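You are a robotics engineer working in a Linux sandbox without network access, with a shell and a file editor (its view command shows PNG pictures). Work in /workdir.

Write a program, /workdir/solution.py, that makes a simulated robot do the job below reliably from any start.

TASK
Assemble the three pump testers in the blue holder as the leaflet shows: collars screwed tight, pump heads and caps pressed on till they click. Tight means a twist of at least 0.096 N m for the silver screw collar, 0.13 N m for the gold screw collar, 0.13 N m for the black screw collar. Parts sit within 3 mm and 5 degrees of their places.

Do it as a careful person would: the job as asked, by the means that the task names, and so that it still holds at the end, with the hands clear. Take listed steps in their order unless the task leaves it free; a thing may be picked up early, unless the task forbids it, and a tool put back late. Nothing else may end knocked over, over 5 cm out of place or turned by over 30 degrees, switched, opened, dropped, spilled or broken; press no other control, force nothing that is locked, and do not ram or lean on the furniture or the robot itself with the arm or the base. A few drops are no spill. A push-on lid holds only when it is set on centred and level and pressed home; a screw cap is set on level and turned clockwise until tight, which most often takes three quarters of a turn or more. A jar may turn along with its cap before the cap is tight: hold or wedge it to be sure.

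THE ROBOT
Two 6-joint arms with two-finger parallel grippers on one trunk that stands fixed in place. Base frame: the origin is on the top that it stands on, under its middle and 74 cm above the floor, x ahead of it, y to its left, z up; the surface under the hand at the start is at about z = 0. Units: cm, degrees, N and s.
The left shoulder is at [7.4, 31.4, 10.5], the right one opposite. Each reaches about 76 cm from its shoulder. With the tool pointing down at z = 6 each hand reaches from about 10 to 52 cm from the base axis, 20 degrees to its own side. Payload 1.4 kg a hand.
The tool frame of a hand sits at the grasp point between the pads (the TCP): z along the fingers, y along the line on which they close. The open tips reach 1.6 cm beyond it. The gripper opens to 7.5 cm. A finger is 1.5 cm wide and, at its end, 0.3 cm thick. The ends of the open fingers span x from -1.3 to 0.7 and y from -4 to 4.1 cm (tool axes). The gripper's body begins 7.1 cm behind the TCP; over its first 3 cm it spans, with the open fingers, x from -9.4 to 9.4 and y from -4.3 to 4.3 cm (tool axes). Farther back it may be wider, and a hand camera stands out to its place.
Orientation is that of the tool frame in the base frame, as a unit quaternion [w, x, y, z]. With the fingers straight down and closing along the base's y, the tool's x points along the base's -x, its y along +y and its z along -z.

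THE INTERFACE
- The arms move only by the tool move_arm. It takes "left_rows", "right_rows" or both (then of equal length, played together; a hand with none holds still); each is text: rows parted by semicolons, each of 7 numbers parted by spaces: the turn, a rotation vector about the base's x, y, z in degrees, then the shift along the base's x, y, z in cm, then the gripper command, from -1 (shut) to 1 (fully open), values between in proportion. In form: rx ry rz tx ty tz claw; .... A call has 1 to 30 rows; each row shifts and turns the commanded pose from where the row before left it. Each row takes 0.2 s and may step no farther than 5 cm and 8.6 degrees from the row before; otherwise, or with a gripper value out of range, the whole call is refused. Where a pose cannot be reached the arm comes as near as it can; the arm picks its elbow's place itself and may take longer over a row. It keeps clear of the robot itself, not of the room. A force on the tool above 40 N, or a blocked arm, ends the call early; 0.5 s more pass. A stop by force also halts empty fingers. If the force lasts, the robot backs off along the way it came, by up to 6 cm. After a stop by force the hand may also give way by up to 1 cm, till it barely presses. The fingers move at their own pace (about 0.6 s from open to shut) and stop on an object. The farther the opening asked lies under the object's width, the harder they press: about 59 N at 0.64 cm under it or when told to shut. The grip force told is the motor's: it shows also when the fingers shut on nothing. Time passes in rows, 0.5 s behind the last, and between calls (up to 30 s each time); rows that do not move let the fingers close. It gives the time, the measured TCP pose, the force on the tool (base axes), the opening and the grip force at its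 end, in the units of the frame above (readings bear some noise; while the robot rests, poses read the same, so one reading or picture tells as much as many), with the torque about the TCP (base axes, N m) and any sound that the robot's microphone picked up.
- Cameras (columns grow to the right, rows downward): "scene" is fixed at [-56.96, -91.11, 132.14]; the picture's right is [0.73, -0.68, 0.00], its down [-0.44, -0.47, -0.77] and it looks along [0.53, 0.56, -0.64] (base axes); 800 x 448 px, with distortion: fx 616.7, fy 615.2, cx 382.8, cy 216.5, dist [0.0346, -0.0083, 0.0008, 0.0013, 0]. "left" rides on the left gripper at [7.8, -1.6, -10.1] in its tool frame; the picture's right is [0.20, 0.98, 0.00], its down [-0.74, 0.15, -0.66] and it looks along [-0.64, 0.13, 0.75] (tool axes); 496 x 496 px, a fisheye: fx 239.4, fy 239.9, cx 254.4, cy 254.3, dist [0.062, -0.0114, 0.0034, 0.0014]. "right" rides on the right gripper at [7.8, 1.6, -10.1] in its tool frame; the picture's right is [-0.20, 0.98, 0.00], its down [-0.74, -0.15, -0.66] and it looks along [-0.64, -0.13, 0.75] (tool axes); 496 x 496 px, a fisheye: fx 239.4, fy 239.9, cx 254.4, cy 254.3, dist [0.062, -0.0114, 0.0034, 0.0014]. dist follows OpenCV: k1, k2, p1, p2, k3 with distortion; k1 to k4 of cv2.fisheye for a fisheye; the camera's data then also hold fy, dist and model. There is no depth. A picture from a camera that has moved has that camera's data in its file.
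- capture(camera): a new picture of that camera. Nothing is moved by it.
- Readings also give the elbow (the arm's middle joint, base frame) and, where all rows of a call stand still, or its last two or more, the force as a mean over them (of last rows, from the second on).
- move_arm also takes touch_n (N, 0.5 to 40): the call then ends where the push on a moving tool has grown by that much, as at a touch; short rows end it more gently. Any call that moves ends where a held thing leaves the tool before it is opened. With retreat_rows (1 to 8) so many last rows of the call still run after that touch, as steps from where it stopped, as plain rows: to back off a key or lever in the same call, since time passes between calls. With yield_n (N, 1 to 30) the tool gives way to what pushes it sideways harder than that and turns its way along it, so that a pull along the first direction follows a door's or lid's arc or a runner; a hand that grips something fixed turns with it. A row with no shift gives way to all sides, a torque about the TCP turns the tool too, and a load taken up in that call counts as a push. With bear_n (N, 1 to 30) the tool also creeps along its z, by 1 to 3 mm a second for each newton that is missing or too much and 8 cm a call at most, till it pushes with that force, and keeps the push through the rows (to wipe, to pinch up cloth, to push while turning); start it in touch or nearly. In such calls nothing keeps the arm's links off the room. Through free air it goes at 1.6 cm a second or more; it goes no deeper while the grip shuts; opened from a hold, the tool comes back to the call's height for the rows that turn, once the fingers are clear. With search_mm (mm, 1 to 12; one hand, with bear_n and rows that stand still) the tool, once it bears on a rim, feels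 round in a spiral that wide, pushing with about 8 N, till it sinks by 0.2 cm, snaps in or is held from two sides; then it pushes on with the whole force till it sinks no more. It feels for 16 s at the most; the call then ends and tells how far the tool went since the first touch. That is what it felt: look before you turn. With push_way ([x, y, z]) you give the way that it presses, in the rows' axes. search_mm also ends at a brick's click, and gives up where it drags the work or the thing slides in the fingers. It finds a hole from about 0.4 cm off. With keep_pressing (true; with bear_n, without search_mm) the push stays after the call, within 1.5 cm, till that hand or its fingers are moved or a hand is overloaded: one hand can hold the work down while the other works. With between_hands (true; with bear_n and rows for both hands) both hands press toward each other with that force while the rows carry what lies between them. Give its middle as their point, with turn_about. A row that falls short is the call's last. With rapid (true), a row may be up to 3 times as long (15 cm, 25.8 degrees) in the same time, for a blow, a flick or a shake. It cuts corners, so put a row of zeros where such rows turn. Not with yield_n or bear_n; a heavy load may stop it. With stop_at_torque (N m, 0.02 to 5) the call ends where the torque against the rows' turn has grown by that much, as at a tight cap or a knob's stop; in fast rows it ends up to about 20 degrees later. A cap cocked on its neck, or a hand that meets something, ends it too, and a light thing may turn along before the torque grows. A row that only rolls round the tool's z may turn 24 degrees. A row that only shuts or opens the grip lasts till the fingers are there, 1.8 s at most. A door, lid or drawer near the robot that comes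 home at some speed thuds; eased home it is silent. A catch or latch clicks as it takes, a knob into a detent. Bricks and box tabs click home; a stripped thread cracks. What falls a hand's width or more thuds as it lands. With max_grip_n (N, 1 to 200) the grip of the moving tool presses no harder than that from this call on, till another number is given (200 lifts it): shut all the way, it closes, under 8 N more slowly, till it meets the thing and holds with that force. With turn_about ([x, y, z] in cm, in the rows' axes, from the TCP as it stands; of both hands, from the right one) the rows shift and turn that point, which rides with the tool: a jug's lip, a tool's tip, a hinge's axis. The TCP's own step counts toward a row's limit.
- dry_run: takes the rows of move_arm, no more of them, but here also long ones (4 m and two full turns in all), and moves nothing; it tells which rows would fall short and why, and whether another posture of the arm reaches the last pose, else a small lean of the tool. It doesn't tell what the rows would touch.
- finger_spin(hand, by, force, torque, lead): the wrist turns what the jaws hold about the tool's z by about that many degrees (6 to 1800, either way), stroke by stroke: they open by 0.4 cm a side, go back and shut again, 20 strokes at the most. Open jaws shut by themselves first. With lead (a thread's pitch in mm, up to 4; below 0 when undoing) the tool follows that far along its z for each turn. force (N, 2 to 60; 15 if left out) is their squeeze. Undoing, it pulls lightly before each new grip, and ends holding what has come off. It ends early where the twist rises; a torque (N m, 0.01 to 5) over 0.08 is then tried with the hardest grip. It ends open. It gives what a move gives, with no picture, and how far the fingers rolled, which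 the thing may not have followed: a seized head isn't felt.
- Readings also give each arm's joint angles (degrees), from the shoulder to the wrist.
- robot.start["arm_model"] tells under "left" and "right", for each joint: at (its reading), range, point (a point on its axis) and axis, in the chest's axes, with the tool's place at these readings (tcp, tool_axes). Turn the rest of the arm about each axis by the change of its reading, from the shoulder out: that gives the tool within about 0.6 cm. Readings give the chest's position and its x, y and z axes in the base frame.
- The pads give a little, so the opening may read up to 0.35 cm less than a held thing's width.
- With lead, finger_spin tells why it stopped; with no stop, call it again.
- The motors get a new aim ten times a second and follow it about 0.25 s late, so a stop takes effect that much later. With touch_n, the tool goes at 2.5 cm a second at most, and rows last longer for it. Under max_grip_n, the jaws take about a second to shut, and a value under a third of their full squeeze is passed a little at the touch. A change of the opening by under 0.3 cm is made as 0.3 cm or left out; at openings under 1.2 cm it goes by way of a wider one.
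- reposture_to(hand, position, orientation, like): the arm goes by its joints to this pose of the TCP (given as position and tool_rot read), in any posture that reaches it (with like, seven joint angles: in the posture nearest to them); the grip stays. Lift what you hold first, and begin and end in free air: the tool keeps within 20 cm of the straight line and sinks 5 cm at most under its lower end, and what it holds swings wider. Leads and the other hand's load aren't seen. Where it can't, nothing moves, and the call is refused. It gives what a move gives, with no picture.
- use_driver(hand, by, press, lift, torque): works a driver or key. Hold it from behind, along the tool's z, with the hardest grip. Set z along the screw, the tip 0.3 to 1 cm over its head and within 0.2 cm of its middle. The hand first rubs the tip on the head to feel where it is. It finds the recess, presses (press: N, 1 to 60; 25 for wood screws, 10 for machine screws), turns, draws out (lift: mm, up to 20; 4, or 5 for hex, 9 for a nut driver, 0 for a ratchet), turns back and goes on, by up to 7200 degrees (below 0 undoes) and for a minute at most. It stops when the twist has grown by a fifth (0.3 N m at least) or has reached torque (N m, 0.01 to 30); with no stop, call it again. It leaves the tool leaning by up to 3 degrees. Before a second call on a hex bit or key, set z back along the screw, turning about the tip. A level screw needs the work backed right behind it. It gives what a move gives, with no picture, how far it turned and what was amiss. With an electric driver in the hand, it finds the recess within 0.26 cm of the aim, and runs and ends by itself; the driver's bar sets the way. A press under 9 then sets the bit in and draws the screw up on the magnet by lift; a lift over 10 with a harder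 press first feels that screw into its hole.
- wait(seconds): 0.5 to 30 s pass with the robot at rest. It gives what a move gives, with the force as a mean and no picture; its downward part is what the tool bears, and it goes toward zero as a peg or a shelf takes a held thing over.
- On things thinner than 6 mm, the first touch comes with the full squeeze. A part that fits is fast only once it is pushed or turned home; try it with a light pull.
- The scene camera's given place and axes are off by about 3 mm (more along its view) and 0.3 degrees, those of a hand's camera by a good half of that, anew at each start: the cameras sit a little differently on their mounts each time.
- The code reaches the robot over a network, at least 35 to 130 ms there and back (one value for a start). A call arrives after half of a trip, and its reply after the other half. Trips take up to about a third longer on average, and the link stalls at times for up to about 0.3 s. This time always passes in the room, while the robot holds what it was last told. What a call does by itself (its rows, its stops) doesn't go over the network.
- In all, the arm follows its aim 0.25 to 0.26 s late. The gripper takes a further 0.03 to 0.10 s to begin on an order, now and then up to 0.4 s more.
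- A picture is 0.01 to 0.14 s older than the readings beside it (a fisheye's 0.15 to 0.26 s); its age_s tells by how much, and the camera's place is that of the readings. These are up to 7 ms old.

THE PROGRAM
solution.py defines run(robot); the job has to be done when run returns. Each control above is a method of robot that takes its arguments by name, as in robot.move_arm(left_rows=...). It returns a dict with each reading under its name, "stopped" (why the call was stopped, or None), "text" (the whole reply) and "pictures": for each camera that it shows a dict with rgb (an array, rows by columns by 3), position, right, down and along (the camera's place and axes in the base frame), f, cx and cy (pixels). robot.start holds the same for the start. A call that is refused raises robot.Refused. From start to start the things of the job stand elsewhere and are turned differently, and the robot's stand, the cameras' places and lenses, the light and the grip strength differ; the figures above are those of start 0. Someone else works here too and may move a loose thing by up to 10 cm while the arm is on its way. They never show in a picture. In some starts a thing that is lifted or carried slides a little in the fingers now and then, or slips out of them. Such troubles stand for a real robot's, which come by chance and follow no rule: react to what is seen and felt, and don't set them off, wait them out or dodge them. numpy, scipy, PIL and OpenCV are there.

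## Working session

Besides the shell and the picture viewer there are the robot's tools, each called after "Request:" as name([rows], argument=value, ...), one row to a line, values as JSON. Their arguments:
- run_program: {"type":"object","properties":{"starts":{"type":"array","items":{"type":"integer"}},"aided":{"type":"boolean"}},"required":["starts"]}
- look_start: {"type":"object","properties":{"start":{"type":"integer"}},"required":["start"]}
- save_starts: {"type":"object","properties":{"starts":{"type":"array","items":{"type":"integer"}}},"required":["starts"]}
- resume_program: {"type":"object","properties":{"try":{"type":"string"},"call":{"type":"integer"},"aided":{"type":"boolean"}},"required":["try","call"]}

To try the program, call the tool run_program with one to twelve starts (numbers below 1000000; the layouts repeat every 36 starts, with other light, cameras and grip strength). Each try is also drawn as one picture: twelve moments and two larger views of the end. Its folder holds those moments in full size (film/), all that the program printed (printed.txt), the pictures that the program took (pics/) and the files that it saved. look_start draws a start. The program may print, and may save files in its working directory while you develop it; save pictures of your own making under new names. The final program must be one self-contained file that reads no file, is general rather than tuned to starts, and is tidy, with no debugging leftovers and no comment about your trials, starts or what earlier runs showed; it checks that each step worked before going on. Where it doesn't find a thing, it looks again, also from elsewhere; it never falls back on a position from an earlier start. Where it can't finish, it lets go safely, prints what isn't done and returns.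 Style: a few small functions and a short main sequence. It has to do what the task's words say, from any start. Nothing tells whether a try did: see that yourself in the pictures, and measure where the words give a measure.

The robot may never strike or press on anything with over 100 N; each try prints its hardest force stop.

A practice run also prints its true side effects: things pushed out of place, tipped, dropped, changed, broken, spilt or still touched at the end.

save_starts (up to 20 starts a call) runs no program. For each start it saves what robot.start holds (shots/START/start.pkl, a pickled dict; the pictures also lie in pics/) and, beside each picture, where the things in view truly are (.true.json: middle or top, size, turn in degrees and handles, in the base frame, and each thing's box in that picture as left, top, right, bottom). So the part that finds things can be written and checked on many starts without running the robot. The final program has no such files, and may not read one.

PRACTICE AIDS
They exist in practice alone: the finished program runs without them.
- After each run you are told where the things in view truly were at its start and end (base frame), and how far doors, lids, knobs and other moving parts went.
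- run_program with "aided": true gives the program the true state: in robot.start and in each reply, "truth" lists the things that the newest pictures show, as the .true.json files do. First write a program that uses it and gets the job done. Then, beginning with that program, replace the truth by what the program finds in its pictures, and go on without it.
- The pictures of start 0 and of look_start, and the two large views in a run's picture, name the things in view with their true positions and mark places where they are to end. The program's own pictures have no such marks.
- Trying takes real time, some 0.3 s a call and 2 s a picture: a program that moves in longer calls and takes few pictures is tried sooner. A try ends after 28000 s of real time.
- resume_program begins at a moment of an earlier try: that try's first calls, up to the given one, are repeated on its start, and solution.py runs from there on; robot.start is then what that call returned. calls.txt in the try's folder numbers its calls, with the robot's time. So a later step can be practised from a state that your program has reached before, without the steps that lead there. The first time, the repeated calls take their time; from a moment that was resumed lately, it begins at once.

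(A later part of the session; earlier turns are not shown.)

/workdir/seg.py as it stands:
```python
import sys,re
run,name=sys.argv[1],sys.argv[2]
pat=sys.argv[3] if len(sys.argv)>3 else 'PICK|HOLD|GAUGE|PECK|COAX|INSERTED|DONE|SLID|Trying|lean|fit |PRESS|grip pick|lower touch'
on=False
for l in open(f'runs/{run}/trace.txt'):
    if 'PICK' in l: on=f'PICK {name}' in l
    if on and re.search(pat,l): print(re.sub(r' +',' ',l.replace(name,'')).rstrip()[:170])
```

Request:
run_program(starts=[60,61,63,64,65,66,68,69,70,71,93,98], aided=true)

```text
start 60: the program ran to its end; ended at 1832 s after 1186 calls; force stops 0; side effects: none; picture: runs/038_start60/film.png
truly, at the start (base frame, cm): serum tester bottle middle [20.9, -19.5, 4.1], turned 139.0 degrees; short dip tube pump middle [38.0, 23.0, 8.5], turned -90.0 degrees; foundation tester bottle middle [33.0, -26.8, 4.6], turned -3.0 degrees; medium dip tube pump middle [38.0, 35.0, 8.0], turned -90.0 degrees; cleanser tester bottle middle [35.1, -48.3, 5.3], turned 153.0 degrees; long dip tube pump middle [38.0, 29.0, 7.3], turned -90.0 degrees; silver screw collar middle [32.1, -33.1, 0.9], turned 58.0 degrees; silver pump head middle [20.5, 9.3, 0.8], turned -54.0 degrees; silver rimmed cap middle [7.9, 16.3, 1.4], turned 119.0 degrees; gold screw collar middle [17.7, -37.8, 0.9], turned 91.0 degrees; gold pump head middle [26.8, 17.5, 0.8], turned 158.0 degrees; gold rimmed cap middle [27.8, 36.1, 1.6], turned 13.0 degrees; black screw collar middle [23.5, -26.2, 0.9], turned -22.0 degrees; black pump head middle [13.9, 11.8, 0.8], turned -92.0 degrees; black rimmed cap middle [16.7, -6.1, 1.8], turned -129.0 degrees; tester leaflet middle [55.1, -24.3, 13.3], turned -90.0 degrees
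truly, at the end (base frame, cm): serum tester bottle middle [31.6, 6.5, 4.7], turned -90.0 degrees; short dip tube pump middle [31.6, 6.5, 6.5], turned -111.0 degrees; foundation tester bottle middle [31.7, -2.0, 5.2], turned -90.0 degrees; cleanser tester bottle middle [31.6, -10.5, 5.9], turned -91.0 degrees; silver screw collar middle [31.6, 6.5, 8.4], turned 111.0 degrees; silver pump head middle [31.6, 6.5, 11.4], turned -32.0 degrees; silver rimmed cap middle [31.6, 6.5, 10.4], turned -145.0 degrees; gold screw collar middle [31.7, -2.0, 9.4], turned 154.0 degrees; gold pump head middle [31.6, -1.9, 12.4], turned 130.0 degrees; gold rimmed cap middle [31.7, -2.0, 11.4], turned 90.0 degrees; black rimmed cap middle [31.6, -10.5, 12.8], turned 151.0 degrees; carton leaflet middle [50.6, 21.0, 13.3], turned 90.0 degrees
truly, parts that move: brown shipping carton back top flap turns from 90 (shut) to 0 (open) degrees: 0 at the start, 0 to 0 on the way, 0 at the end
[950 1470] Trying again: the cleanser cap does not click.
[1158 1783] Trying again: the foundation cap does not click.
[1186 1832] All three testers are assembled.
[1186 1832] sbo0 fbo0 cbo1 spu0 fpu0 cpu1 fco0 cco9 sco0 she0 fhe0 che0 cca0 sca0 fca0 cpu 107

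start 61: the program ran to its end; ended at 2051 s after 1264 calls; force stops 0; side effects: none; picture: runs/038_start61/film.png
truly, at the start (base frame, cm): serum tester bottle middle [7.0, -6.5, 4.1], turned 8.0 degrees; short dip tube pump middle [38.0, 43.0, 8.5], turned -90.0 degrees; foundation tester bottle middle [31.7, -15.0, 4.6], turned 98.0 degrees; medium dip tube pump middle [38.0, 55.0, 8.0], turned -90.0 degrees; cleanser tester bottle middle [24.3, -2.9, 5.3], turned 128.0 degrees; long dip tube pump middle [38.0, 49.0, 7.3], turned -90.0 degrees; silver screw collar middle [44.4, -32.0, 0.9], turned -144.0 degrees; silver pump head middle [11.9, 9.9, 0.8], turned -52.0 degrees; silver rimmed cap middle [23.0, 17.2, 1.4], turned 109.0 degrees; gold screw collar middle [26.3, -18.8, 0.9], turned -173.0 degrees; gold pump head middle [25.4, 38.9, 0.8], turned -33.0 degrees; gold rimmed cap middle [15.0, 44.0, 1.6], turned -160.0 degrees; black screw collar middle [21.1, -25.3, 0.9], turned 108.0 degrees; black pump head middle [14.2, 26.7, 0.8], turned 155.0 degrees; black rimmed cap middle [11.5, 0.4, 1.8], turned -153.0 degrees; carton leaflet middle [50.6, 41.0, 13.3], turned 90.0 degrees
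truly, at the end (base frame, cm): serum tester bottle middle [31.6, 26.5, 4.7], turned 90.0 degrees; short dip tube pump middle [31.6, 26.5, 6.5], turned -116.0 degrees; foundation tester bottle middle [31.6, 17.9, 5.2], turned 90.0 degrees; medium dip tube pump middle [31.6, 17.9, 6.9], turned -168.0 degrees; cleanser tester bottle middle [31.6, 9.5, 5.9], turned 90.0 degrees; long dip tube pump middle [31.6, 9.5, 7.6], turned -161.0 degrees; silver screw collar middle [31.6, 26.5, 8.4], turned -8.0 degrees; silver pump head middle [31.6, 26.5, 11.4], turned 50.0 degrees; silver rimmed cap middle [31.6, 26.5, 10.4], turned -144.0 degrees; gold screw collar middle [31.6, 17.9, 9.4], turned -156.0 degrees; gold pump head middle [31.6, 17.9, 12.4], turned -84.0 degrees; gold rimmed cap middle [31.6, 17.9, 11.4], turned 107.0 degrees; black screw collar middle [31.6, 9.5, 10.8], turned 117.0 degrees; black pump head middle [31.6, 9.5, 13.8], turned -145.0 degrees; black rimmed cap middle [31.6, 9.5, 12.8], turned -143.0 degrees; carton leaflet middle [50.6, 41.0, 13.3], turned 90.0 degrees
[223 317] Trying again: the serum bottle lies otherwise than thought.
[1264 2051] All three testers are assembled.
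[1264 2051] cbo0 fbo0 ! sbo5 spu0 fpu0 cpu0 fco6 cco0 sco4 she0 fhe0 che0 sca0 fca0 cca0 cpu 141

start 63: the program ran to its end; ended at 1783 s after 1077 calls; force stops 0; side effects: none; picture: runs/038_start63/film.png
truly, at the start (base frame, cm): serum tester bottle middle [37.6, -30.1, 4.1], turned 16.0 degrees; short dip tube pump middle [38.0, 33.0, 8.5], turned -90.0 degrees; foundation tester bottle middle [26.7, -11.8, 4.6], turned 148.0 degrees; medium dip tube pump middle [38.0, 45.0, 8.0], turned -90.0 degrees; cleanser tester bottle middle [37.7, -44.1, 5.3], turned -164.0 degrees; long dip tube pump middle [38.0, 39.0, 7.3], turned -90.0 degrees; silver screw collar middle [21.9, 8.0, 0.9], turned 135.0 degrees; silver pump head middle [18.6, 27.3, 0.8], turned 169.0 degrees; silver rimmed cap middle [17.6, 20.9, 1.4], turned -49.0 degrees; gold screw collar middle [35.4, -14.5, 0.9], turned 23.0 degrees; gold pump head middle [24.5, 44.2, 0.8], turned -62.0 degrees; gold rimmed cap middle [28.1, 30.4, 1.6], turned -38.0 degrees; black screw collar middle [10.1, -5.3, 0.9], turned -101.0 degrees; black pump head middle [28.0, 39.1, 0.8], turned 128.0 degrees; black rimmed cap middle [10.8, -13.3, 1.8], turned 102.0 degrees; tester leaflet middle [54.7, -20.3, 13.3], turned -91.0 degrees
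truly, at the end (base frame, cm): serum tester bottle middle [31.7, 16.5, 4.7], turned 90.0 degrees; short dip tube pump middle [31.7, 16.6, 6.5], turned -130.0 degrees; foundation tester bottle middle [31.5, 8.0, 5.2], turned 90.0 degrees; cleanser tester bottle middle [31.6, -0.5, 5.9], turned -92.0 degrees; silver screw collar middle [31.7, 16.5, 8.4], turned 157.0 degrees; silver pump head middle [31.7, 16.6, 11.4], turned 151.0 degrees; silver rimmed cap middle [31.7, 16.5, 10.4], turned 105.0 degrees; gold screw collar middle [31.5, 8.0, 9.4], turned 54.0 degrees; gold pump head middle [31.5, 8.0, 12.4], turned -135.0 degrees; gold rimmed cap middle [31.5, 8.0, 11.4], turned 68.0 degrees; black screw collar middle [31.6, -0.5, 10.8], turned -132.0 degrees; black rimmed cap middle [31.6, -0.5, 12.8], turned -111.0 degrees; carton leaflet middle [50.6, 31.0, 13.3], turned 90.0 degrees
truly, parts that move: brown shipping carton back top flap turns from 90 (shut) to 0 (open) degrees: 0 at the start, 0 to 0 on the way, 0 at the end
[907 1483] Trying again: the serum cap does not click.
[982 1613] Trying again: the cleanser cap does not click.
[1077 1782] All three testers are assembled.
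[1077 1782] fbo0 cbo0 sbo2 spu0 fpu0 cpu0 sco0 cco4 fco0 she0 fhe0 che0 sca0 cca0 fca1 cpu 82

start 64: the program ran to its end; ended at 1901 s after 1174 calls; force stops 0; side effects: none; picture: runs/038_start64/film.png
truly, at the start (base frame, cm): serum tester bottle middle [16.4, 2.2, 4.1], turned 75.0 degrees; short dip tube pump middle [38.0, 33.0, 8.5], turned -90.0 degrees; foundation tester bottle middle [37.0, -34.0, 4.6], turned -27.0 degrees; medium dip tube pump middle [38.0, 45.0, 8.0], turned -90.0 degrees; cleanser tester bottle middle [8.7, -10.4, 5.3], turned -97.0 degrees; long dip tube pump middle [38.0, 39.0, 7.3], turned -90.0 degrees; silver screw collar middle [28.1, -11.1, 0.9], turned -27.0 degrees; silver pump head middle [14.1, 32.3, 0.8], turned 124.0 degrees; silver rimmed cap middle [27.2, 29.3, 1.4], turned -22.0 degrees; gold screw collar middle [23.0, 7.1, 0.9], turned -20.0 degrees; gold pump head middle [22.6, 13.9, 0.8], turned -136.0 degrees; gold rimmed cap middle [13.8, 13.2, 1.6], turned 6.0 degrees; black screw collar middle [28.8, -23.8, 0.9], turned 27.0 degrees; black pump head middle [31.2, 34.6, 0.8], turned 67.0 degrees; black rimmed cap middle [37.9, -21.7, 1.8], turned 25.0 degrees; tester leaflet middle [55.0, -18.0, 13.3], turned -90.0 degrees
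truly, at the end (base frame, cm): serum tester bottle middle [31.6, 16.5, 4.7], turned 91.0 degrees; short dip tube pump middle [31.6, 16.5, 6.5], turned -131.0 degrees; foundation tester bottle middle [31.5, 8.1, 5.2], turned 90.0 degrees; medium dip tube pump middle [31.5, 8.1, 6.9], turned -152.0 degrees; cleanser tester bottle middle [31.6, -0.5, 5.9], turned -90.0 degrees; silver screw collar middle [31.6, 16.5, 8.4], turned 18.0 degrees; silver pump head middle [31.6, 16.5, 11.4], turned -43.0 degrees; silver rimmed cap middle [31.6, 16.5, 10.4], turned -136.0 degrees; gold screw collar middle [31.5, 8.1, 9.4], turned 38.0 degrees; gold pump head middle [31.5, 8.1, 12.4], turned -142.0 degrees; gold rimmed cap middle [31.5, 8.1, 11.4], turned -179.0 degrees; black screw collar middle [31.6, -0.5, 10.8], turned 58.0 degrees; black rimmed cap middle [31.6, -0.5, 12.8], turned -151.0 degrees; carton leaflet middle [50.6, 31.0, 13.3], turned 90.0 degrees
[1005 1609] Trying again: the foundation cap does not click.
[1174 1901] All three testers are assembled.
[1174 1901] sbo0 cbo2 fbo0 spu0 fpu0 cpu0 sco0 fco0 cco0 fhe1 che1 she1 fca0 cca0 sca3 cpu 81

start 65: the program ran to its end; ended at 1786 s after 1126 calls; force stops 0; side effects: none; picture: runs/038_start65/film.png
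truly, at the start (base frame, cm): serum tester bottle middle [19.5, -49.9, 4.1], turned -156.0 degrees; short dip tube pump middle [38.0, 13.0, 8.5], turned -90.0 degrees; foundation tester bottle middle [22.1, -33.9, 4.6], turned -170.0 degrees; medium dip tube pump middle [38.0, 25.0, 8.0], turned -90.0 degrees; cleanser tester bottle middle [32.8, -61.1, 5.3], turned -123.0 degrees; long dip tube pump middle [38.0, 19.0, 7.3], turned -90.0 degrees; silver screw collar middle [21.8, -23.1, 0.9], turned -143.0 degrees; silver pump head middle [13.7, -9.8, 0.8], turned -75.0 degrees; silver rimmed cap middle [19.9, -7.6, 1.4], turned -158.0 degrees; gold screw collar middle [35.3, -51.9, 0.9], turned -80.0 degrees; gold pump head middle [22.3, 6.8, 0.8], turned 94.0 degrees; gold rimmed cap middle [6.6, 10.3, 1.6], turned 161.0 degrees; black screw collar middle [27.4, -45.2, 0.9], turned 140.0 degrees; black pump head middle [26.8, 11.3, 0.8], turned -178.0 degrees; black rimmed cap middle [39.2, -41.4, 1.8], turned -169.0 degrees; tester leaflet middle [53.9, -35.8, 13.3], turned -90.0 degrees
truly, at the end (base frame, cm): serum tester bottle middle [31.6, -3.6, 4.7], turned 89.0 degrees; short dip tube pump middle [31.6, -3.6, 6.5], turned -93.0 degrees; foundation tester bottle middle [31.6, -12.0, 5.2], turned -91.0 degrees; medium dip tube pump middle [31.6, -11.9, 6.9], turned -143.0 degrees; cleanser tester bottle middle [31.7, -20.5, 5.9], turned -90.0 degrees; long dip tube pump middle [31.7, -20.4, 7.6], turned -146.0 degrees; silver screw collar middle [31.6, -3.6, 8.4], turned -129.0 degrees; silver pump head middle [31.6, -3.6, 11.4], turned -74.0 degrees; silver rimmed cap middle [31.6, -3.6, 10.4], turned 63.0 degrees; gold screw collar middle [31.6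, -12.0, 9.4], turned -11.0 degrees; gold pump head middle [31.6, -11.9, 12.4], turned 67.0 degrees; gold rimmed cap middle [31.6, -12.0, 11.4], turned 161.0 degrees; black screw collar middle [31.7, -20.5, 10.8], turned -173.0 degrees; black pump head middle [31.7, -20.4, 13.8], turned 146.0 degrees; black rimmed cap middle [31.7, -20.5, 12.8], turned -99.0 degrees; tester leaflet middle [53.9, -35.8, 13.3], turned -90.0 degrees
[1126 1786] All three testers are assembled.
[1126 1786] sbo0 fbo0 cbo0 spu0 fpu0 cpu9 sco9 fco1 cco0 she0 fhe1 che0 sca1 fca2 cca1 cpu 76

start 66: the program ran to its end; ended at 1764 s after 1137 calls; force stops 0; side effects: none; picture: runs/038_start66/film.png
truly, at the start (base frame, cm): serum tester bottle middle [2.8, -9.6, 4.1], turned -180.0 degrees; short dip tube pump middle [38.0, 33.0, 8.5], turned -90.0 degrees; foundation tester bottle middle [28.8, -22.2, 4.6], turned 66.0 degrees; medium dip tube pump middle [38.0, 45.0, 8.0], turned -90.0 degrees; cleanser tester bottle middle [37.1, -30.7, 5.3], turned -56.0 degrees; long dip tube pump middle [38.0, 39.0, 7.3], turned -90.0 degrees; silver screw collar middle [15.3, -2.6, 0.9], turned -100.0 degrees; silver pump head middle [17.1, 38.8, 0.8], turned 168.0 degrees; silver rimmed cap middle [37.1, 22.8, 1.5], turned 25.0 degrees; gold screw collar middle [20.8, -19.5, 0.9], turned -97.0 degrees; gold pump head middle [28.0, 39.3, 0.8], turned -140.0 degrees; gold rimmed cap middle [20.3, 6.5, 1.6], turned -94.0 degrees; black screw collar middle [35.0, -17.2, 0.9], turned -89.0 degrees; black pump head middle [38.1, 10.2, 0.8], turned 169.0 degrees; black rimmed cap middle [22.9, -3.8, 1.8], turned 32.0 degrees; tester leaflet middle [52.9, -14.1, 13.3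], turned -88.0 degrees
truly, at the end (base frame, cm): serum tester bottle middle [31.6, 16.5, 4.7], turned -90.0 degrees; short dip tube pump middle [31.7, 16.5, 6.5], turned -118.0 degrees; foundation tester bottle middle [31.6, 8.1, 5.2], turned 90.0 degrees; medium dip tube pump middle [31.7, 8.0, 6.9], turned -171.0 degrees; cleanser tester bottle middle [31.6, -0.5, 5.9], turned -91.0 degrees; long dip tube pump middle [31.5, -0.5, 7.6], turned -168.0 degrees; silver screw collar middle [31.6, 16.5, 8.4], turned -69.0 degrees; silver pump head middle [31.7, 16.5, 11.4], turned 101.0 degrees; silver rimmed cap middle [31.6, 16.5, 10.4], turned -135.0 degrees; gold screw collar middle [31.6, 8.1, 9.4], turned -83.0 degrees; gold pump head middle [31.7, 8.0, 12.4], turned 147.0 degrees; gold rimmed cap middle [31.6, 8.1, 11.4], turned 165.0 degrees; black screw collar middle [31.6, -0.5, 10.8], turned -67.0 degrees; black pump head middle [31.5, -0.5, 13.8], turned -131.0 degrees; black rimmed cap middle [31.6, -0.5, 12.8], turned -150.0 degrees; carton leaflet middle [50.6, 31.0, 13.3], turned 90.0 degrees
truly, parts that move: brown shipping carton back top flap turns from 90 (shut) to 0 (open) degrees: 0 at the start, 0 to 0 on the way, 0 at the end; brown shipping carton left top flap turns from 90 (shut) to 0 (open) degrees: 0 at the start, 0 to 0 on the way, 0 at the end
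[1026 1581] Trying again: the foundation cap does not click.
[1137 1764] All three testers are assembled.
[1137 1764] cbo0 fbo1 sbo0 spu0 fpu0 cpu0 sco2 cco0 fco0 she0 fhe0 ! che1 sca0 fca0 cca0 cpu 114

start 68: the program ran to its end; ended at 2441 s after 1472 calls; force stops 0; side effects: none; picture: runs/038_start68/film.png
truly, at the start (base frame, cm): serum tester bottle middle [39.6, -32.8, 4.1], turned -162.0 degrees; short dip tube pump middle [38.0, 43.0, 8.5], turned -90.0 degrees; foundation tester bottle middle [32.6, -21.3, 4.6], turned -91.0 degrees; medium dip tube pump middle [38.0, 55.0, 8.0], turned -90.0 degrees; cleanser tester bottle middle [20.8, -13.5, 5.3], turned -170.0 degrees; long dip tube pump middle [38.0, 49.0, 7.3], turned -90.0 degrees; silver screw collar middle [11.7, -1.9, 0.9], turned -48.0 degrees; silver pump head middle [17.3, 32.1, 0.8], turned -57.0 degrees; silver rimmed cap middle [22.8, 35.9, 1.4], turned -129.0 degrees; gold screw collar middle [38.0, -12.5, 0.9], turned -1.0 degrees; gold pump head middle [30.7, 36.3, 0.8], turned -77.0 degrees; gold rimmed cap middle [23.1, 24.2, 1.6], turned 49.0 degrees; black screw collar middle [33.3, -3.3, 0.9], turned -80.0 degrees; black pump head middle [21.7, 12.1, 0.8], turned -89.0 degrees; black rimmed cap middle [37.6, 8.8, 1.8], turned -76.0 degrees; carton leaflet middle [50.6, 41.0, 13.3], turned 90.0 degrees
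truly, at the end (base frame, cm): serum tester bottle middle [31.7, 26.5, 4.7], turned 90.0 degrees; short dip tube pump middle [31.6, 26.5, 6.5], turned -131.0 degrees; foundation tester bottle middle [31.6, 18.0, 5.2], turned -90.0 degrees; medium dip tube pump middle [31.5, 18.0, 6.9], turned -169.0 degrees; cleanser tester bottle middle [31.5, 9.5, 5.9], turned -90.0 degrees; long dip tube pump middle [31.5, 9.4, 7.6], turned -163.0 degrees; silver screw collar middle [31.7, 26.5, 8.4], turned -49.0 degrees; silver pump head middle [31.6, 26.5, 11.4], turned -71.0 degrees; silver rimmed cap middle [31.7, 26.5, 10.4], turned 112.0 degrees; gold screw collar middle [31.6, 18.0, 9.4], turned -8.0 degrees; gold pump head middle [31.5, 18.0, 12.4], turned -144.0 degrees; gold rimmed cap middle [31.6, 18.0, 11.4], turned -158.0 degrees; black screw collar middle [31.5, 9.5, 10.8], turned -80.0 degrees; black pump head middle [31.5, 9.4, 13.8], turned -124.0 degrees; black rimmed cap middle [31.5, 9.5, 12.8], turned -173.0 degrees; carton leaflet middle [50.6, 41.0, 13.3], turned 90.0 degrees
[1007 1645] Trying again: the foundation head is not where it was.
[1472 2441] All three testers are assembled.
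[1472 2441] cbo0 fbo1 sbo0 spu0 fpu0 cpu0 ! sco34 cco0 fco0 fhe2 che2 she2 sca9 fca0 cca5 cpu 127

start 69: the program ran to its end; ended at 2048 s after 1200 calls; force stops 0; side effects: none; picture: runs/038_start69/film.png
truly, at the start (base frame, cm): serum tester bottle middle [12.2, -15.1, 4.1], turned 152.0 degrees; short dip tube pump middle [38.0, 23.0, 8.5], turned -90.0 degrees; foundation tester bottle middle [34.3, -25.4, 4.6], turned -71.0 degrees; medium dip tube pump middle [38.0, 35.0, 8.0], turned -90.0 degrees; cleanser tester bottle middle [27.9, -41.8, 5.3], turned 165.0 degrees; long dip tube pump middle [38.0, 29.0, 7.3], turned -90.0 degrees; silver screw collar middle [26.4, -25.8, 0.9], turned 166.0 degrees; silver pump head middle [34.7, 22.0, 0.8], turned 95.0 degrees; silver rimmed cap middle [20.5, 31.1, 1.4], turned 64.0 degrees; gold screw collar middle [20.8, -5.2, 0.9], turned 178.0 degrees; gold pump head middle [23.2, 17.1, 0.8], turned 122.0 degrees; gold rimmed cap middle [17.5, 22.9, 1.6], turned 148.0 degrees; black screw collar middle [18.4, -22.5, 0.9], turned 121.0 degrees; black pump head middle [17.1, 5.5, 0.8], turned 79.0 degrees; black rimmed cap middle [20.2, -43.6, 1.8], turned -100.0 degrees; tester leaflet middle [49.7, -26.5, 13.3], turned -87.0 degrees
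truly, at the end (base frame, cm): serum tester bottle middle [31.7, 6.5, 4.7], turned -90.0 degrees; foundation tester bottle middle [31.6, -2.0, 5.2], turned -90.0 degrees; medium dip tube pump middle [31.6, -2.0, 6.9], turned -149.0 degrees; cleanser tester bottle middle [31.6, -10.5, 5.9], turned -91.0 degrees; silver screw collar middle [31.7, 6.5, 8.4], turned -167.0 degrees; silver pump head middle [31.7, 6.5, 11.4], turned 87.0 degrees; silver rimmed cap middle [31.7, 6.5, 10.4], turned -171.0 degrees; gold screw collar middle [31.6, -2.0, 9.4], turned 155.0 degrees; gold pump head middle [31.6, -2.0, 12.4], turned 102.0 degrees; gold rimmed cap middle [31.6, -2.0, 11.4], turned 149.0 degrees; black screw collar middle [31.6, -10.5, 10.8], turned 110.0 degrees; black pump head middle [31.6, -10.5, 13.8], turned 41.0 degrees; black rimmed cap middle [31.6, -10.5, 12.8], turned 169.0 degrees; tester leaflet middle [49.7, -26.5, 13.3], turned -87.0 degrees; carton leaflet middle [50.6, 21.0, 13.3], turned 90.0 degrees
[864 1422] Trying again: the fingers are held up on their way to the serum head.
[869 1464] Trying again: no free way for the right arm.
[874 1504] Trying again: the serum head is not where it was.
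[1111 1909] Trying again: the foundation cap is not where it was.
[1174 2005] Trying again: the foundation cap does not click.
[1200 2048] All three testers are assembled.
[1200 2048] sbo0 fbo0 cbo1 spu0 fpu0 cpu0 fco0 cco4 sco0 fhe0 che0 she0 sca2 cca4 fca0 cpu 253

start 70: the program ran to its end; ended at 2013 s after 1286 calls; force stops 0; side effects: none; picture: runs/038_start70/film.png
truly, at the start (base frame, cm): serum tester bottle middle [25.9, -57.0, 4.1], turned -116.0 degrees; short dip tube pump middle [38.0, 3.0, 8.5], turned -90.0 degrees; foundation tester bottle middle [18.1, -48.9, 4.6], turned 169.0 degrees; medium dip tube pump middle [38.0, 15.0, 8.0], turned -90.0 degrees; cleanser tester bottle middle [18.5, -40.5, 5.3], turned 130.0 degrees; long dip tube pump middle [38.0, 9.0, 7.3], turned -90.0 degrees; silver screw collar middle [26.6, -43.9, 0.9], turned 10.0 degrees; silver pump head middle [26.6, 8.0, 0.8], turned -24.0 degrees; silver rimmed cap middle [7.0, 8.1, 1.4], turned 130.0 degrees; gold screw collar middle [36.7, -48.2, 0.9], turned -159.0 degrees; gold pump head middle [36.8, 26.4, 0.8], turned 90.0 degrees; gold rimmed cap middle [19.1, -6.2, 1.6], turned -16.0 degrees; black screw collar middle [34.5, -61.1, 0.9], turned -153.0 degrees; black pump head middle [7.1, 1.7, 0.8], turned -21.0 degrees; black rimmed cap middle [14.4, -18.7, 1.8], turned 46.0 degrees; tester leaflet middle [54.1, -45.6, 13.3], turned -90.0 degrees
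truly, at the end (base frame, cm): serum tester bottle middle [31.6, -13.5, 4.7], turned 90.0 degrees; short dip tube pump middle [31.6, -13.4, 6.5], turned -133.0 degrees; foundation tester bottle middle [31.6, -22.0, 5.2], turned -89.0 degrees; medium dip tube pump middle [31.6, -22.0, 6.9], turned -165.0 degrees; cleanser tester bottle middle [31.6, -30.5, 5.9], turned 90.0 degrees; long dip tube pump middle [31.7, -30.5, 7.6], turned -164.0 degrees; silver screw collar middle [31.6, -13.5, 8.4], turned 74.0 degrees; silver pump head middle [31.6, -13.4, 11.4], turned -50.0 degrees; silver rimmed cap middle [31.6, -13.5, 10.4], turned 142.0 degrees; gold screw collar middle [31.6, -22.0, 9.4], turned -113.0 degrees; gold pump head middle [31.6, -22.0, 12.4], turned 41.0 degrees; gold rimmed cap middle [31.6, -22.0, 11.4], turned 162.0 degrees; black screw collar middle [31.6, -30.5, 10.8], turned -108.0 degrees; black pump head middle [31.7, -30.5, 13.8], turned -28.0 degrees; black rimmed cap middle [31.6, -30.5, 12.8], turned 144.0 degrees; tester leaflet middle [54.1, -45.6, 13.3], turned -90.0 degrees
[804 1235] Trying again: the foundation head does not click.
[859 1324] Trying again: the fingers are held up on their way to the cleanser head.
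[901 1328] Trying again: no free way for the right arm.
[1145 1774] Trying again: the serum cap does not click.
[1259 1969] Trying again: the foundation cap does not click.
[1286 2013] All three testers are assembled.
[1286 2013] sbo0 fbo0 cbo1 spu0 cpu0 fpu0 sco0 fco0 cco0 she1 fhe0 che0 cca5 sca0 ! fca0 cpu 152

start 71: the program ran to its end; ended at 1780 s after 1167 calls; force stops 0; side effects: none; picture: runs/038_start71/film.png
truly, at the start (base frame, cm): short dip tube pump middle [33.0, 38.0, 8.5], turned -90.0 degrees; foundation tester bottle middle [10.0, -7.7, 4.6], turned 175.0 degrees; medium dip tube pump middle [33.0, 50.0, 8.0], turned -90.0 degrees; cleanser tester bottle middle [34.6, 9.6, 5.3], turned 69.0 degrees; long dip tube pump middle [33.0, 44.0, 7.3], turned -90.0 degrees; silver screw collar middle [17.3, -0.4, 0.9], turned 163.0 degrees; silver pump head middle [12.8, 43.7, 0.8], turned 6.0 degrees; silver rimmed cap middle [12.5, 13.5, 1.4], turned -144.0 degrees; gold screw collar middle [21.2, -8.9, 0.9], turned 79.0 degrees; gold pump head middle [33.1, 15.9, 0.8], turned -15.0 degrees; gold rimmed cap middle [17.2, 37.6, 1.6], turned 149.0 degrees; black screw collar middle [13.1, 5.5, 0.9], turned -13.0 degrees; black pump head middle [33.6, 25.5, 0.8], turned 11.0 degrees; black rimmed cap middle [41.8, -35.4, 1.8], turned 168.0 degrees; tester leaflet middle [49.6, -9.6, 13.3], turned -90.0 degrees; carton leaflet middle [45.6, 36.0, 13.3], turned 90.0 degrees
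truly, at the end (base frame, cm): serum tester bottle middle [26.7, 21.5, 4.7], turned -90.0 degrees; short dip tube pump middle [26.7, 21.5, 6.5], turned -117.0 degrees; foundation tester bottle middle [26.7, 13.0, 5.2], turned -90.0 degrees; medium dip tube pump middle [26.7, 13.0, 6.9], turned -171.0 degrees; cleanser tester bottle middle [26.6, 4.5, 5.9], turned 88.0 degrees; silver screw collar middle [26.7, 21.5, 8.4], turned -167.0 degrees; silver pump head middle [26.7, 21.5, 11.4], turned -74.0 degrees; silver rimmed cap middle [26.7, 21.5, 10.4], turned -165.0 degrees; gold screw collar middle [26.7, 13.0, 9.4], turned 102.0 degrees; gold pump head middle [26.7, 13.0, 12.4], turned -18.0 degrees; gold rimmed cap middle [26.7, 13.0, 11.4], turned -173.0 degrees; black rimmed cap middle [41.8, -35.4, 1.8], turned 168.0 degrees; carton leaflet middle [45.6, 36.0, 13.3], turned 90.0 degrees
truly, parts that move: brown shipping carton back top flap turns from 90 (shut) to 0 (open) degrees: 0 at the start, 0 to 0 on the way, 0 at the end; brown shipping carton front top flap turns from 90 (shut) to 0 (open) degrees: 0 at the start, 0 to 0 on the way, 0 at the end
[367 495] Trying again: the fingers do not hold the serum pump.
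[377 509] Trying again: the fingers do not hold the foundation pump.
[387 524] Trying again: the fingers do not hold the cleanser pump.
[398 542] Trying again: the fingers do not hold the foundation pump.
[408 558] Trying again: the fingers do not hold the serum pump.
[1164 1746] Stopping: there is no way to take hold of the cleanser cap.
[1167 1780] Not done: cleanser cap
[1167 1780] fbo0 cbo0 sbo0 cpu0 spu0 fpu0 sco0 fco0 cco0 she3 fhe0 che1 fca1 sca0 cpu 227

start 93: the program ran to its end; ended at 2271 s after 1486 calls; force stops 0; side effects: none; picture: runs/038_start93/film.png
truly, at the start (base frame, cm): serum tester bottle middle [15.2, -13.5, 4.1], turned -112.0 degrees; foundation tester bottle middle [23.1, -13.5, 4.6], turned -84.0 degrees; medium dip tube pump middle [38.0, 45.0, 8.0], turned -90.0 degrees; cleanser tester bottle middle [25.3, -33.3, 5.3], turned -70.0 degrees; long dip tube pump middle [38.0, 39.0, 7.3], turned -90.0 degrees; silver screw collar middle [20.5, 1.8, 0.9], turned -54.0 degrees; silver pump head middle [14.2, 24.7, 0.8], turned 1.0 degrees; silver rimmed cap middle [11.0, 5.7, 1.4], turned 56.0 degrees; gold screw collar middle [13.3, 13.6, 0.9], turned 159.0 degrees; gold pump head middle [10.9, 19.6, 0.8], turned 117.0 degrees; gold rimmed cap middle [34.1, 56.4, 1.6], turned 120.0 degrees; black screw collar middle [47.1, -41.9, 0.9], turned -3.0 degrees; black pump head middle [25.5, 28.3, 0.8], turned -179.0 degrees; black rimmed cap middle [21.9, 11.2, 1.8], turned 18.0 degrees; tester leaflet middle [46.0, -15.0, 13.3], turned -97.0 degrees; carton leaflet middle [50.6, 31.0, 13.3], turned 90.0 degrees
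truly, at the end (base frame, cm): serum tester bottle middle [31.7, 16.6, 4.7], turned -90.0 degrees; short dip tube pump middle [31.6, 16.6, 6.5], turned -137.0 degrees; foundation tester bottle middle [31.6, 8.0, 5.2], turned -90.0 degrees; medium dip tube pump middle [31.6, 8.0, 6.9], turned -177.0 degrees; cleanser tester bottle middle [31.6, -0.5, 5.9], turned -91.0 degrees; long dip tube pump middle [31.6, -0.5, 7.6], turned -173.0 degrees; silver screw collar middle [31.7, 16.6, 8.4], turned -20.0 degrees; silver pump head middle [45.6, 7.2, 0.7], turned -120.0 degrees; silver rimmed cap middle [11.0, 5.7, 1.4], turned 56.0 degrees; gold screw collar middle [31.6, 8.0, 9.4], turned 164.0 degrees; gold pump head middle [31.6, 8.0, 12.4], turned -129.0 degrees; black screw collar middle [31.6, -0.5, 10.8], turned 56.0 degrees; black pump head middle [31.6, -0.5, 13.8], turned 129.0 degrees; black rimmed cap middle [21.4, 11.6, 1.8], turned 108.0 degrees; carton leaflet middle [50.6, 31.0, 13.3], turned 90.0 degrees; tester leaflet middle [46.0, -15.0, 13.3], turned -97.0 degrees
truly, parts that move: brown shipping carton left top flap turns from 90 (shut) to 0 (open) degrees: 0 at the start, 0 to 0 on the way, 0 at the end
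[897 1426] Trying again: the serum head does not click.
[908 1449] Trying again: the serum head is gone.
[1034 1628] Trying again: the fingers are held up on their way to the serum head.
[1132 1774] Trying again: the serum head does not click.
[1144 1800] Trying again: the serum head is gone.
[1228 1922] Trying again: the serum head does not click.
[1238 1940] Trying again: the serum head is gone.
[1483 2260] Stopping: the serum head is not to be found.
[1486 2271] Not done: serum head, serum cap, foundation cap, cleanser cap
[1486 2271] sbo0 fbo0 cbo0 spu0 fpu0 cpu0 sco2 fco2 cco0 che0 fhe0 cpu 200

start 98: the program ran to its end; ended at 1632 s after 1440 calls; force stops 0; side effects: none; picture: runs/038_start98/film.png
truly, at the start (base frame, cm): serum tester bottle middle [23.3, -3.5, 4.1], turned -11.0 degrees; short dip tube pump middle [38.0, 43.0, 8.5], turned -90.0 degrees; foundation tester bottle middle [12.6, -8.6, 4.6], turned 76.0 degrees; medium dip tube pump middle [38.0, 55.0, 8.0], turned -90.0 degrees; cleanser tester bottle middle [36.5, -4.7, 5.3], turned -144.0 degrees; long dip tube pump middle [38.0, 49.0, 7.3], turned -90.0 degrees; silver screw collar middle [34.7, -15.7, 0.9], turned -122.0 degrees; silver pump head middle [11.4, 23.7, 0.8], turned 169.0 degrees; silver rimmed cap middle [19.5, 30.7, 1.4], turned -161.0 degrees; gold screw collar middle [15.7, 11.4, 0.9], turned 78.0 degrees; gold pump head middle [15.3, 46.4, 0.8], turned 96.0 degrees; gold rimmed cap middle [20.3, 20.6, 1.6], turned 40.0 degrees; black screw collar middle [17.7, -18.1, 0.9], turned -41.0 degrees; black pump head middle [23.0, 40.8, 0.8], turned -46.0 degrees; black rimmed cap middle [27.8, -20.2, 1.8], turned 173.0 degrees; tester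 leaflet middle [51.7, -2.8, 13.3], turned -90.0 degrees
truly, at the end (base frame, cm): serum tester bottle middle [31.6, 26.5, 4.7], turned 87.0 degrees; short dip tube pump middle [31.6, 26.5, 6.5], turned -156.0 degrees; foundation tester bottle middle [31.6, 18.0, 5.2], turned 88.0 degrees; medium dip tube pump middle [31.6, 18.0, 6.9], turned -165.0 degrees; cleanser tester bottle middle [31.6, 9.5, 5.9], turned -92.0 degrees; long dip tube pump middle [31.7, 9.5, 7.6], turned -179.0 degrees; silver screw collar middle [31.6, 26.5, 8.4], turned -59.0 degrees; silver pump head middle [11.4, 23.7, 0.8], turned 169.0 degrees; silver rimmed cap middle [19.5, 30.7, 1.4], turned -161.0 degrees; gold screw collar middle [31.6, 18.0, 9.4], turned 101.0 degrees; gold pump head middle [31.6, 18.0, 12.4], turned 6.0 degrees; gold rimmed cap middle [20.3, 20.6, 1.6], turned 40.0 degrees; black screw collar middle [31.6, 9.5, 10.8], turned -11.0 degrees; black pump head middle [31.7, 9.5, 13.8], turned -120.0 degrees; black rimmed cap middle [27.8, -20.2, 1.8], turned 173.0 degrees; carton leaflet middle [50.9, 41.0, 13.3], turned 90.0 degrees
truly, parts that move: brown shipping carton left top flap turns from 90 (shut) to 0 (open) degrees: 0 at the start, 0 to 0 on the way, 0 at the end; brown shipping carton back top flap turns from 90 (shut) to 0 (open) degrees: 0 at the start, 0 to 0 on the way, 0 at the end
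[746 1166] Trying again: the fingers are held up on their way to the serum collar.
[1440 1502] Stopping: there is no way to take hold of the serum head.
[1440 1502] Not done: serum head, serum cap, foundation cap, cleanser cap
[1440 1502] sbo11 fbo0 cbo1 spu0 fpu0 cpu0 fco2 cco3 sco3 fhe0 che0 cpu 237
```

```bash
cd /workdir; python3 seg.py 038_start93 "serum head" 'PICK|HOLD|GAUGE|PECK|COAX|INSERTED|SLID|Trying|lean|fit |PRESS|push|grip|SEARCH|FOUND|lower goes' | head -75
```

```text
[792 1249] PICK left at [13.25 24.74 0.8 ] grasp 0 pitch -15 spin 7 score 0.61 T-B [ 0.13 -0.05 0. ] tilt 0/0
[796 1256] fit locate score 0.49 paint 0.75 moved [0.11 0.12 0. ] rot [0. 0. 0.] T-B [ 0.02 -0.17 0. ] (along 0.00 across -0.18) tilt 0/0
[807 1271] grip pick (0, 55) w 1.4 f 55.6
[809 1272] fit measure_hold score 0.00 paint 0.07 moved [ 0.15 0.02 -0. ] rot [0. 0. 0.] T-B [-0.22 -0.02 -0. ] (along 0.22 across 0.01) tilt 0/0
[809 1272] HOLD held [-0.45 -0. 2.03] T-B [-0.14 -0.01 -0.01] (along 0.14 across 0.01) tilt 0/0
[814 1279] grip insert (0, 55) w 1.4 f 54.6
[818 1285] lean [ 0.09 -1.27]
[840 1326] GAUGE e -0.76 TRUE [-0.2 -0.01 1.7 ] tilt 3
[843 1332] PECK gate 0.80 -> 0.00 False at [ 0.23 -0.2 ] TRUE [-0.23 -0.19 0.8 ] tilt 3
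[847 1340] PECK gate 0.80 -> 0.01 False at [ 0.18 -0.03] TRUE [-0.2 0. 0.8] tilt 3
[851 1348] PECK gate 0.80 -> 0.02 False at [-0.09 -0.11] TRUE [-0.51 -0.06 0.8 ] tilt 3
[855 1355] PECK gate 0.80 -> 0.01 False at [-0. 0.] TRUE [-0.4 0.03 0.8 ] tilt 3
[859 1363] PECK gate 0.80 -> 0.02 False at [-0.22 0.24] TRUE [-0.57 0.25 0.8 ] tilt 3
[863 1370] PECK gate 0.80 -> 0.01 False at [0.09 0.15] TRUE [-0.29 0.11 0.8 ] tilt 3
[868 1380] PECK gate 0.80 -> 0.00 False at [-0.37 -0.14] TRUE [-0.72 -0.13 0.8 ] tilt 3
[873 1390] PECK gate 0.80 -> 0.01 False at [0.43 0.14] TRUE [0.12 0.16 0.8 ] tilt 3
[878 1400] PECK gate 0.80 -> -0.00 False at [-0.13 -0.25] TRUE [-0.53 -0.25 0.8 ] tilt 3
[883 1410] PECK gate 0.80 -> -0.51 True at [-0.54 0.24] TRUE [-0.88 0.21 0.3 ] tilt 2
[885 1414] lower goes_in -> -0.20 at [ 0.15 -0.13 -0.2 ] F [1.3 0.5 3.7] TRUE [-0.79 0.09 -0.2 ] tilt 3
[885 1414] INSERTED True left e -0.76 at [-0.63 -0.08 -0.96] hops 9 TRUE [-0.79 0.09 -0.2 ] tilt 3
[885 1414] PRESS strength [39.]
[886 1415] grip press (0, 55) w 1.4 f 54.8
[887 1416] push press f 6 at [31.03 17.65 11.9 ] miss [ 0.02 -0.17 0.11] rot [-0.51 -0.14 -0.08] F [-1.3 0.4 5.4] w 1.4
[888 1417] push press f 9 at [31.03 17.72 11.86] miss [ 0.02 -0.25 0.04] rot [-0.61 -0.16 -0.18] F [0.7 0.9 9.6] w 1.4
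[889 1418] push press f 12 at [30.97 17.71 11.8 ] miss [ 0.09 -0.24 0.07] rot [-0.74 -0.33 -0.08] F [-0.2 0.6 11.3] w 1.4
[890 1419] push press f 15 at [30.94 17.7 11.76] miss [ 0.12 -0.23 0.04] rot [-0.84 -0.31 0.09] F [ 0.6 1.5 14.5] w 1.4
[891 1420] push press f 18 at [30.92 17.75 11.69] miss [ 0.14 -0.28 0.07] rot [-0.86 -0.47 -0. ] F [-0.1 -0.3 18. ] w 1.4
[892 1422] push press f 21 at [30.87 17.75 11.64] miss [ 0.19 -0.28 0.06] rot [-1. -0.62 0.17] F [-0.4 0.8 19. ] w 1.4
[893 1422] push press f 24 at [30.73 17.89 11.25] miss [ 0.34 -0.42 0.39] rot [-1.21 -1.46 0.07] F [ 1. 0.1 21.5] w 1.4
[894 1424] push press f 27 at [30.63 17.81 11.16] miss [ 0.44 -0.34 0.09] rot [-1.17 -1.15 0.28] F [-0.7 0.7 26.2] w 1.4
[895 1424] push press f 30 at [30.62 17.83 11.12] miss [ 0.44 -0.37 0.04] rot [-1.24 -0.99 0.28] F [ 1.5 0.8 30.1] w 1.4
[896 1426] push press f 33 at [30.58 17.89 11.06] miss [ 0.48 -0.43 0.07] rot [-1.28 -1.15 0.17] F [-0.1 0.4 32.9] w 1.4
[897 1426] push press f 36 at [30.54 17.86 11. ] miss [ 0.53 -0.4 0.06] rot [-1.37 -1.23 0.3 ] F [-0.4 1.4 36.8] w 1.4
[897 1426] Trying again: the does not click.
[898 1430] push release f 0 at [30.82 17.56 11.93] miss [-0.3 0.33 -0.93] rot [1.61 1.45 0.07] F [-2.4 0.5 2.8] w 1.4
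[899 1431] grip release (2.5999999999999996,) w 2.59 f 0.0
[901 1433] PICK left at [30.76 16.49 11.45] grasp 0 pitch 15 spin 240 score 1.00 T-B [ -8.89 4.9 -10.75] tilt 90/0
[905 1442] fit locate score 0.19 paint 0.34 moved [-0.23 -0.07 0. ] rot [0. 0. 0.] T-B [ -8.66 4.97 -10.75] (along 0.11 across -10.20) tilt 90/0
[908 1449] grip pick (0, 55) w 0.33 f 54.9
[908 1449] Trying again: the is gone.
[909 1450] push release f 0 at [30.85 16.79 12.59] miss [-0.01 -0.02 -0. ] rot [ 0.02 -0.01 -0.07] F [ 0.5 -0.1 1.1] w 0.33
[910 1451] grip release (2.2,) w 2.23 f 0.0
[915 1459] fit shows score 0.05 paint 0.58 moved [0.01 0.11 0.38] rot [0. 0. 0.] T-B [ -9. 4.64 -11.03] (along 9.92 across 2.07) tilt 90/0
[919 1464] fit shows score 0.13 paint 0.26 moved [-0.21 0.18 -0.5 ] rot [0. 0. 0.] T-B [ -8.67 4.83 -10.27] (along 3.98 across 9.38) tilt 90/0
[919 1464] SEARCH
[951 1494] FOUND [21.5 21.49 0.75] T-B [ 0.38 -0.1 -0.05] tilt 90/90
[1024 1593] PICK left at [21.5 21.49 0.75] grasp 0 pitch 95 spin 0 score 0.04 RELAY [17.09 21.9 0.75] T-B [ 0.38 -0.1 -0.05] tilt 90/90
[1028 1612] fit locate score 0.30 paint 0.72 moved [0.36 0.05 0. ] rot [-0. 0. 1.17] T-B [ 0.02 -0.15 -0.05] (along -0.06 across -0.14) tilt 90/90
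[1034 1628] Trying again: the fingers are held up on their way to the .
[1062 1632] PICK left at [21.86 21.54 0.75] grasp 0 pitch 100 spin 0 score 0.05 RELAY [ 19.66 -14.52 0.75] T-B [ 0.02 -0.15 -0.05] tilt 90/90
[1066 1667] fit locate score 0.32 paint 0.71 moved [-0.06 -0.08 0. ] rot [-0. 0. 0.55] T-B [ 0.08 -0.07 -0.05] (along -0.09 across -0.05) tilt 90/90
[1070 1674] grip pick (0, 55) w 1.56 f 55.2
[1072 1675] fit measure_hold score 0.33 paint 0.62 moved [ 0.28 -0.06 -0. ] rot [0. 0. 0.] T-B [-0.7 0.12 0.05] (along 0.71 across -0.04) tilt 89/90
[1072 1675] HOLD held [1.02 0.01 0.82] T-B [-0.5 0.08 -0.02] (along 0.50 across -0.04) tilt 89/90
[1081 1687] push release f 0 at [ 19.6 -14.65 2.15] miss [ 0.01 0.01 -0.05] rot [0.03 0. 0.01] F [ 1. -1.4 0.5] w 1.54
[1082 1688] grip release (2.74,) w 2.75 f 0.0
[1094 1690] PICK right at [ 19.55 -14.68 0.75] grasp 0 pitch 80 spin 0 score 0.12 T-B [-0.18 -0.13 -0.05] tilt 90/90
[1100 1717] fit locate score 0.27 paint 0.24 moved [0.19 0.13 0. ] rot [0. 0. 5.7] T-B [-0.36 -0.25 -0.05] (along 0.44 across 0.02) tilt 90/90
[1105 1730] grip pick (0, 55) w 1.57 f 54.9
[1107 1731] fit measure_hold score 0.46 paint 0.28 moved [ 0.26 -0.02 -0. ] rot [0. 0. 0.] T-B [-0.56 -0.29 0.05] (along 0.61 across 0.18) tilt 91/90
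[1107 1731] HOLD held [ 0.97 -0.19 1.33] T-B [-0.49 -0.23 0.04] (along 0.51 across 0.18) tilt 91/90
[1111 1739] grip insert (0, 55) w 1.57 f 55.1
[1115 1745] lean [ 2.8 -0.8]
[1121 1756] GAUGE e 0.35 TRUE [0.42 0.33 1.5 ] tilt 84
[1125 1764] PECK gate 0.80 -> -0.60 True at [-0.05 0.04] TRUE [ 0.57 0.15 -0.1 ] tilt 85
[1127 1768] lower goes_in -> -0.13 at [-0.14 0.12 -0.13] F [ 0.6 -0.9 0. ] TRUE [ 0.54 0.24 -0.3 ] tilt 84
[1127 1768] INSERTED True right e 0.35 at [ 0.18 -0. 0.21] hops 0 TRUE [ 0.54 0.24 -0.3 ] tilt 84
[1127 1768] PRESS strength [15.]
[1128 1769] grip press (0, 55) w 1.56 f 54.9
[1129 1771] push press f 6 at [29.32 16.12 10.91] miss [0.3 0.28 0.99] rot [ 2.72 -0.96 -0.57] F [-1.6 -5.3 3.6] w 1.56
[1130 1772] push press f 9 at [29.31 16.28 10.75] miss [0.31 0.11 0.17] rot [ 1.87 -0.36 -0.71] F [-3.2 -3.7 9.5] w 1.56
[1131 1773] push press f 12 at [29.15 16.22 10.6 ] miss [0.47 0.18 0.17] rot [ 2.16 -0.19 -0.51] F [-2.3 -4.2 11.9] w 1.56
[1132 1774] push press f 15 at [29.03 16.17 10.39] miss [0.59 0.22 0.22] rot [ 2.43 -0.15 -0.77] F [-3.7 -1.6 15.7] w 1.56
[1132 1774] Trying again: the does not click.
[1133 1778] push release f 0 at [29.04 16.13 10.91] miss [-0.01 0.05 -0.53] rot [-1.08 0.29 0.62] F [-0.4 -1.3 -2.5] w 1.56Exception ignored on flushing sys.stdout:
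BrokenPipeError: [Errno 32] Broken pipe
```

```bash
cd /workdir && grep -h -B1 "does not click" runs/03[78]*/trace.txt | grep push | awk '{print $6}' | sort | uniq -c; echo; grep -h "INSERTED .* head True" runs/03[578]*/trace.txt | sed -E 's/.* e (\S+) at \[ *\S+ +\S+ +([-0-9.]+) *\].*TRUE \[ *(\S+) +(\S+) +([-0-9.]+) *\] tilt ([0-9]+).*/\1 \2 \5 \6/' | awk '{printf "%.2f/%s ", $2-$1, $3}'; echo; grep -v "settle\|line \|orbit\|look" runs/038_start71/trace.txt | sed -n '/holder/,+16p' | cut -c1-150 | grep -v "^$" | head -20; python3 seg.py 038_start71 "serum pump" 'PICK|fit|grip|Trying|settle' | head -16
```

```text
      4 12
      6 15
      7 18
      1 21
      2 24
      2 36
      1 9

0.09/0.1 0.10/0.1 0.09/0.1 0.17/0.1 0.11/0.1 0.13/0.1 0.14/0.1 0.09/0.1 0.13/0.1 0.14/0.1 0.18/0.1 0.17/0.1 0.15/0.1 0.14/0.1 0.13/0.1 0.12/0.1 0.12/0.1 0.16/0.1 0.17/0.1 0.12/0.1 0.08/0.1 0.10/0.1 0.14/0.1 0.14/0.1 0.11/0.1 0.18/0.1 0.16/0.1 0.11/0.1 0.08/0.1 0.12/0.1 0.11/0.1 0.11/0.1 0.13/0.1 0.12/0.1 0.15/0.1 0.13/0.1 0.14/0.1 0.14/0.1 0.14/0.1 0.13/0.1 0.15/0.1 0.17/0.1 0.14/0.1 0.10/0.1 0.15/0.1 0.12/0.1 0.13/0.1 0.13/0.1 0.14/0.1 0.11/0.1 0.14/0.1 0.14/0.1 0.14/0.1 0.13/0.1 0.13/0.1 0.11/0.1 0.33/0.1 0.19/0.1 0.17/0.1 0.20/0.1 0.16/0.1 0.14/0.1 0.14/0.1 -0.20/-0.2 0.13/0.1 -0.14/-0.3 -0.04/-0.3 0.16/0.1 0.13/0.1 
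[124 151] holder [26.66 13.08  0.  ] off [-0.06 -0.08  0.  ] leaflet [ 39.86 -15.42   0.  ] 28
[124 151]    serum bottle [ 13.   -21.92   4.1 ] T-B [ 0.06 -0.2   0.  ] tilt 0/0 OLD 1.3
[124 151]    foundation bottle [10.   -7.67  4.6 ] T-B [0.06 0.05 0.  ] tilt 0/0 4.9
[124 151]    cleanser bottle [34.5   9.58  5.3 ] T-B [0.16 0.1  0.  ] tilt 0/0 7.8
[124 151]    serum pump [33.05 38.09  8.45] T-B [ 0.02 -0.    0.05] tilt 0/0 0.0
[124 151]    foundation pump [33.04 50.09  7.95] T-B [ 0.03 -0.    0.05] tilt 0/0 0.0
[124 151]    cleanser pump [33.04 44.09  7.25] T-B [ 0.02 -0.    0.05] tilt 0/0 0.0
[124 151]    serum collar [17.5  -0.42  0.9 ] T-B [-0.14  0.1   0.  ] tilt 0/0 0.0
[124 151]    foundation collar [21.25 -8.92  0.9 ] T-B [0.01 0.1  0.  ] tilt 0/0 0.0
[124 151]    cleanser collar [13.    5.58  0.9 ] T-B [0.16 0.   0.  ] tilt 0/0 0.0
[124 151]    serum head [12.75 43.83  0.8 ] T-B [ 0.11 -0.05  0.  ] tilt 0/0 OLD 0.0
[124 151]    foundation head [33.   16.08  0.8 ] T-B [ 0.16 -0.1   0.  ] tilt 0/0 0.0
[124 151]    cleanser head [33.5  25.58  0.8 ] T-B [0.16 0.   0.  ] tilt 0/0 0.0
[124 151]    serum cap [12.5  13.58  1.44] T-B [ 0.06 -0.   -0.04] tilt 90/90 13.2
[124 151]    foundation cap [17.25 37.83  1.59] T-B [ 0.01 -0.15  0.01] tilt 90/90 24.5
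[124 151]    cleanser cap [58.   57.33  1.74] T-B [-16.14 -92.65   0.06] tilt 90/90 0.0
[124 151] PICK foundation head left at [33.   16.08  0.8 ] grasp 1 pitch 30 spin 352 score 0.21 RELAY [22.94 53.92  0.8 ] T-B [ 0.16 -0.1   0.  ] tilt
[360 483] PICK left at [33.05 38.09 8.45] grasp 0 pitch 30 spin 0 score 1.00 T-B [ 0.02 -0. 0.05] tilt 0/0
[364 487] fit locate score 0.32 paint 0.54 moved [0.13 0.15 0. ] rot [0. 0. 0.] T-B [-0.11 -0.16 0.05] (along 0.11 across -0.16) tilt 0/0
[365 490] settle approach [32.73 38.24 17.83] miss [ 0.04 -0.11 -0.13] rot [-0.29 0.32 -0.15] lines 1 bias [ 0.26 0.27 -0.26 -0.2 0.41 0.19]
[366 493] settle approach [32.73 38.24 12.83] miss [-0.04 -0.07 -0.07] rot [-0.01 0.16 -0.16] lines 1 bias [ 0.19 0.28 -0.22 -0.17 0.39 0.21]
[367 495] grip pick (0, 45) w 1.56 f 49.8
[367 495] Trying again: the fingers do not hold the .
[369 496] grip release (2.76,) w 2.78 f 0.0
[401 546] PICK left at [33.18 38.24 8.45] grasp 0 pitch 30 spin 68 score 1.00 T-B [-0.21 -0.16 0.05] tilt 0/0
[405 550] fit locate score 0.40 paint 0.49 moved [-0.09 -0.01 0. ] rot [0. 0. 0.] T-B [-0.13 -0.14 0.05] (along 0.18 across 0.06) tilt 0/0
[406 553] settle approach [32.92 37.81 17.83] miss [-0.04 0.04 0.05] rot [ 0.22 -0.16 -0.21] lines 1 bias [ 0.13 0.02 -0.09 -0.54 0.08 0.33]
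[407 556] settle approach [32.92 37.81 12.83] miss [ 0.09 -0.03 -0.11] rot [-0.16 0.14 0.24] lines 1 bias [ 0.12 0.23 -0.18 -0.51 0.11 0.17]
[408 558] grip pick (0, 45) w 1.56 f 50.1
[408 558] Trying again: the fingers do not hold the .
[410 560] grip release (2.76,) w 2.76 f 0.1
[460 636] PICK left at [33.09 38.23 8.45] grasp 0 pitch 30 spin 322 score 0.99 T-B [-0.03 -0.14 0.05] tilt 0/0
[464 642] fit locate score 0.29 paint 0.46 moved [0.02 0.04 0. ] rot [0. 0. 0.] T-B [-0.05 -0.19 0.05] (along -0.08 across -0.18) tilt 0/0
```

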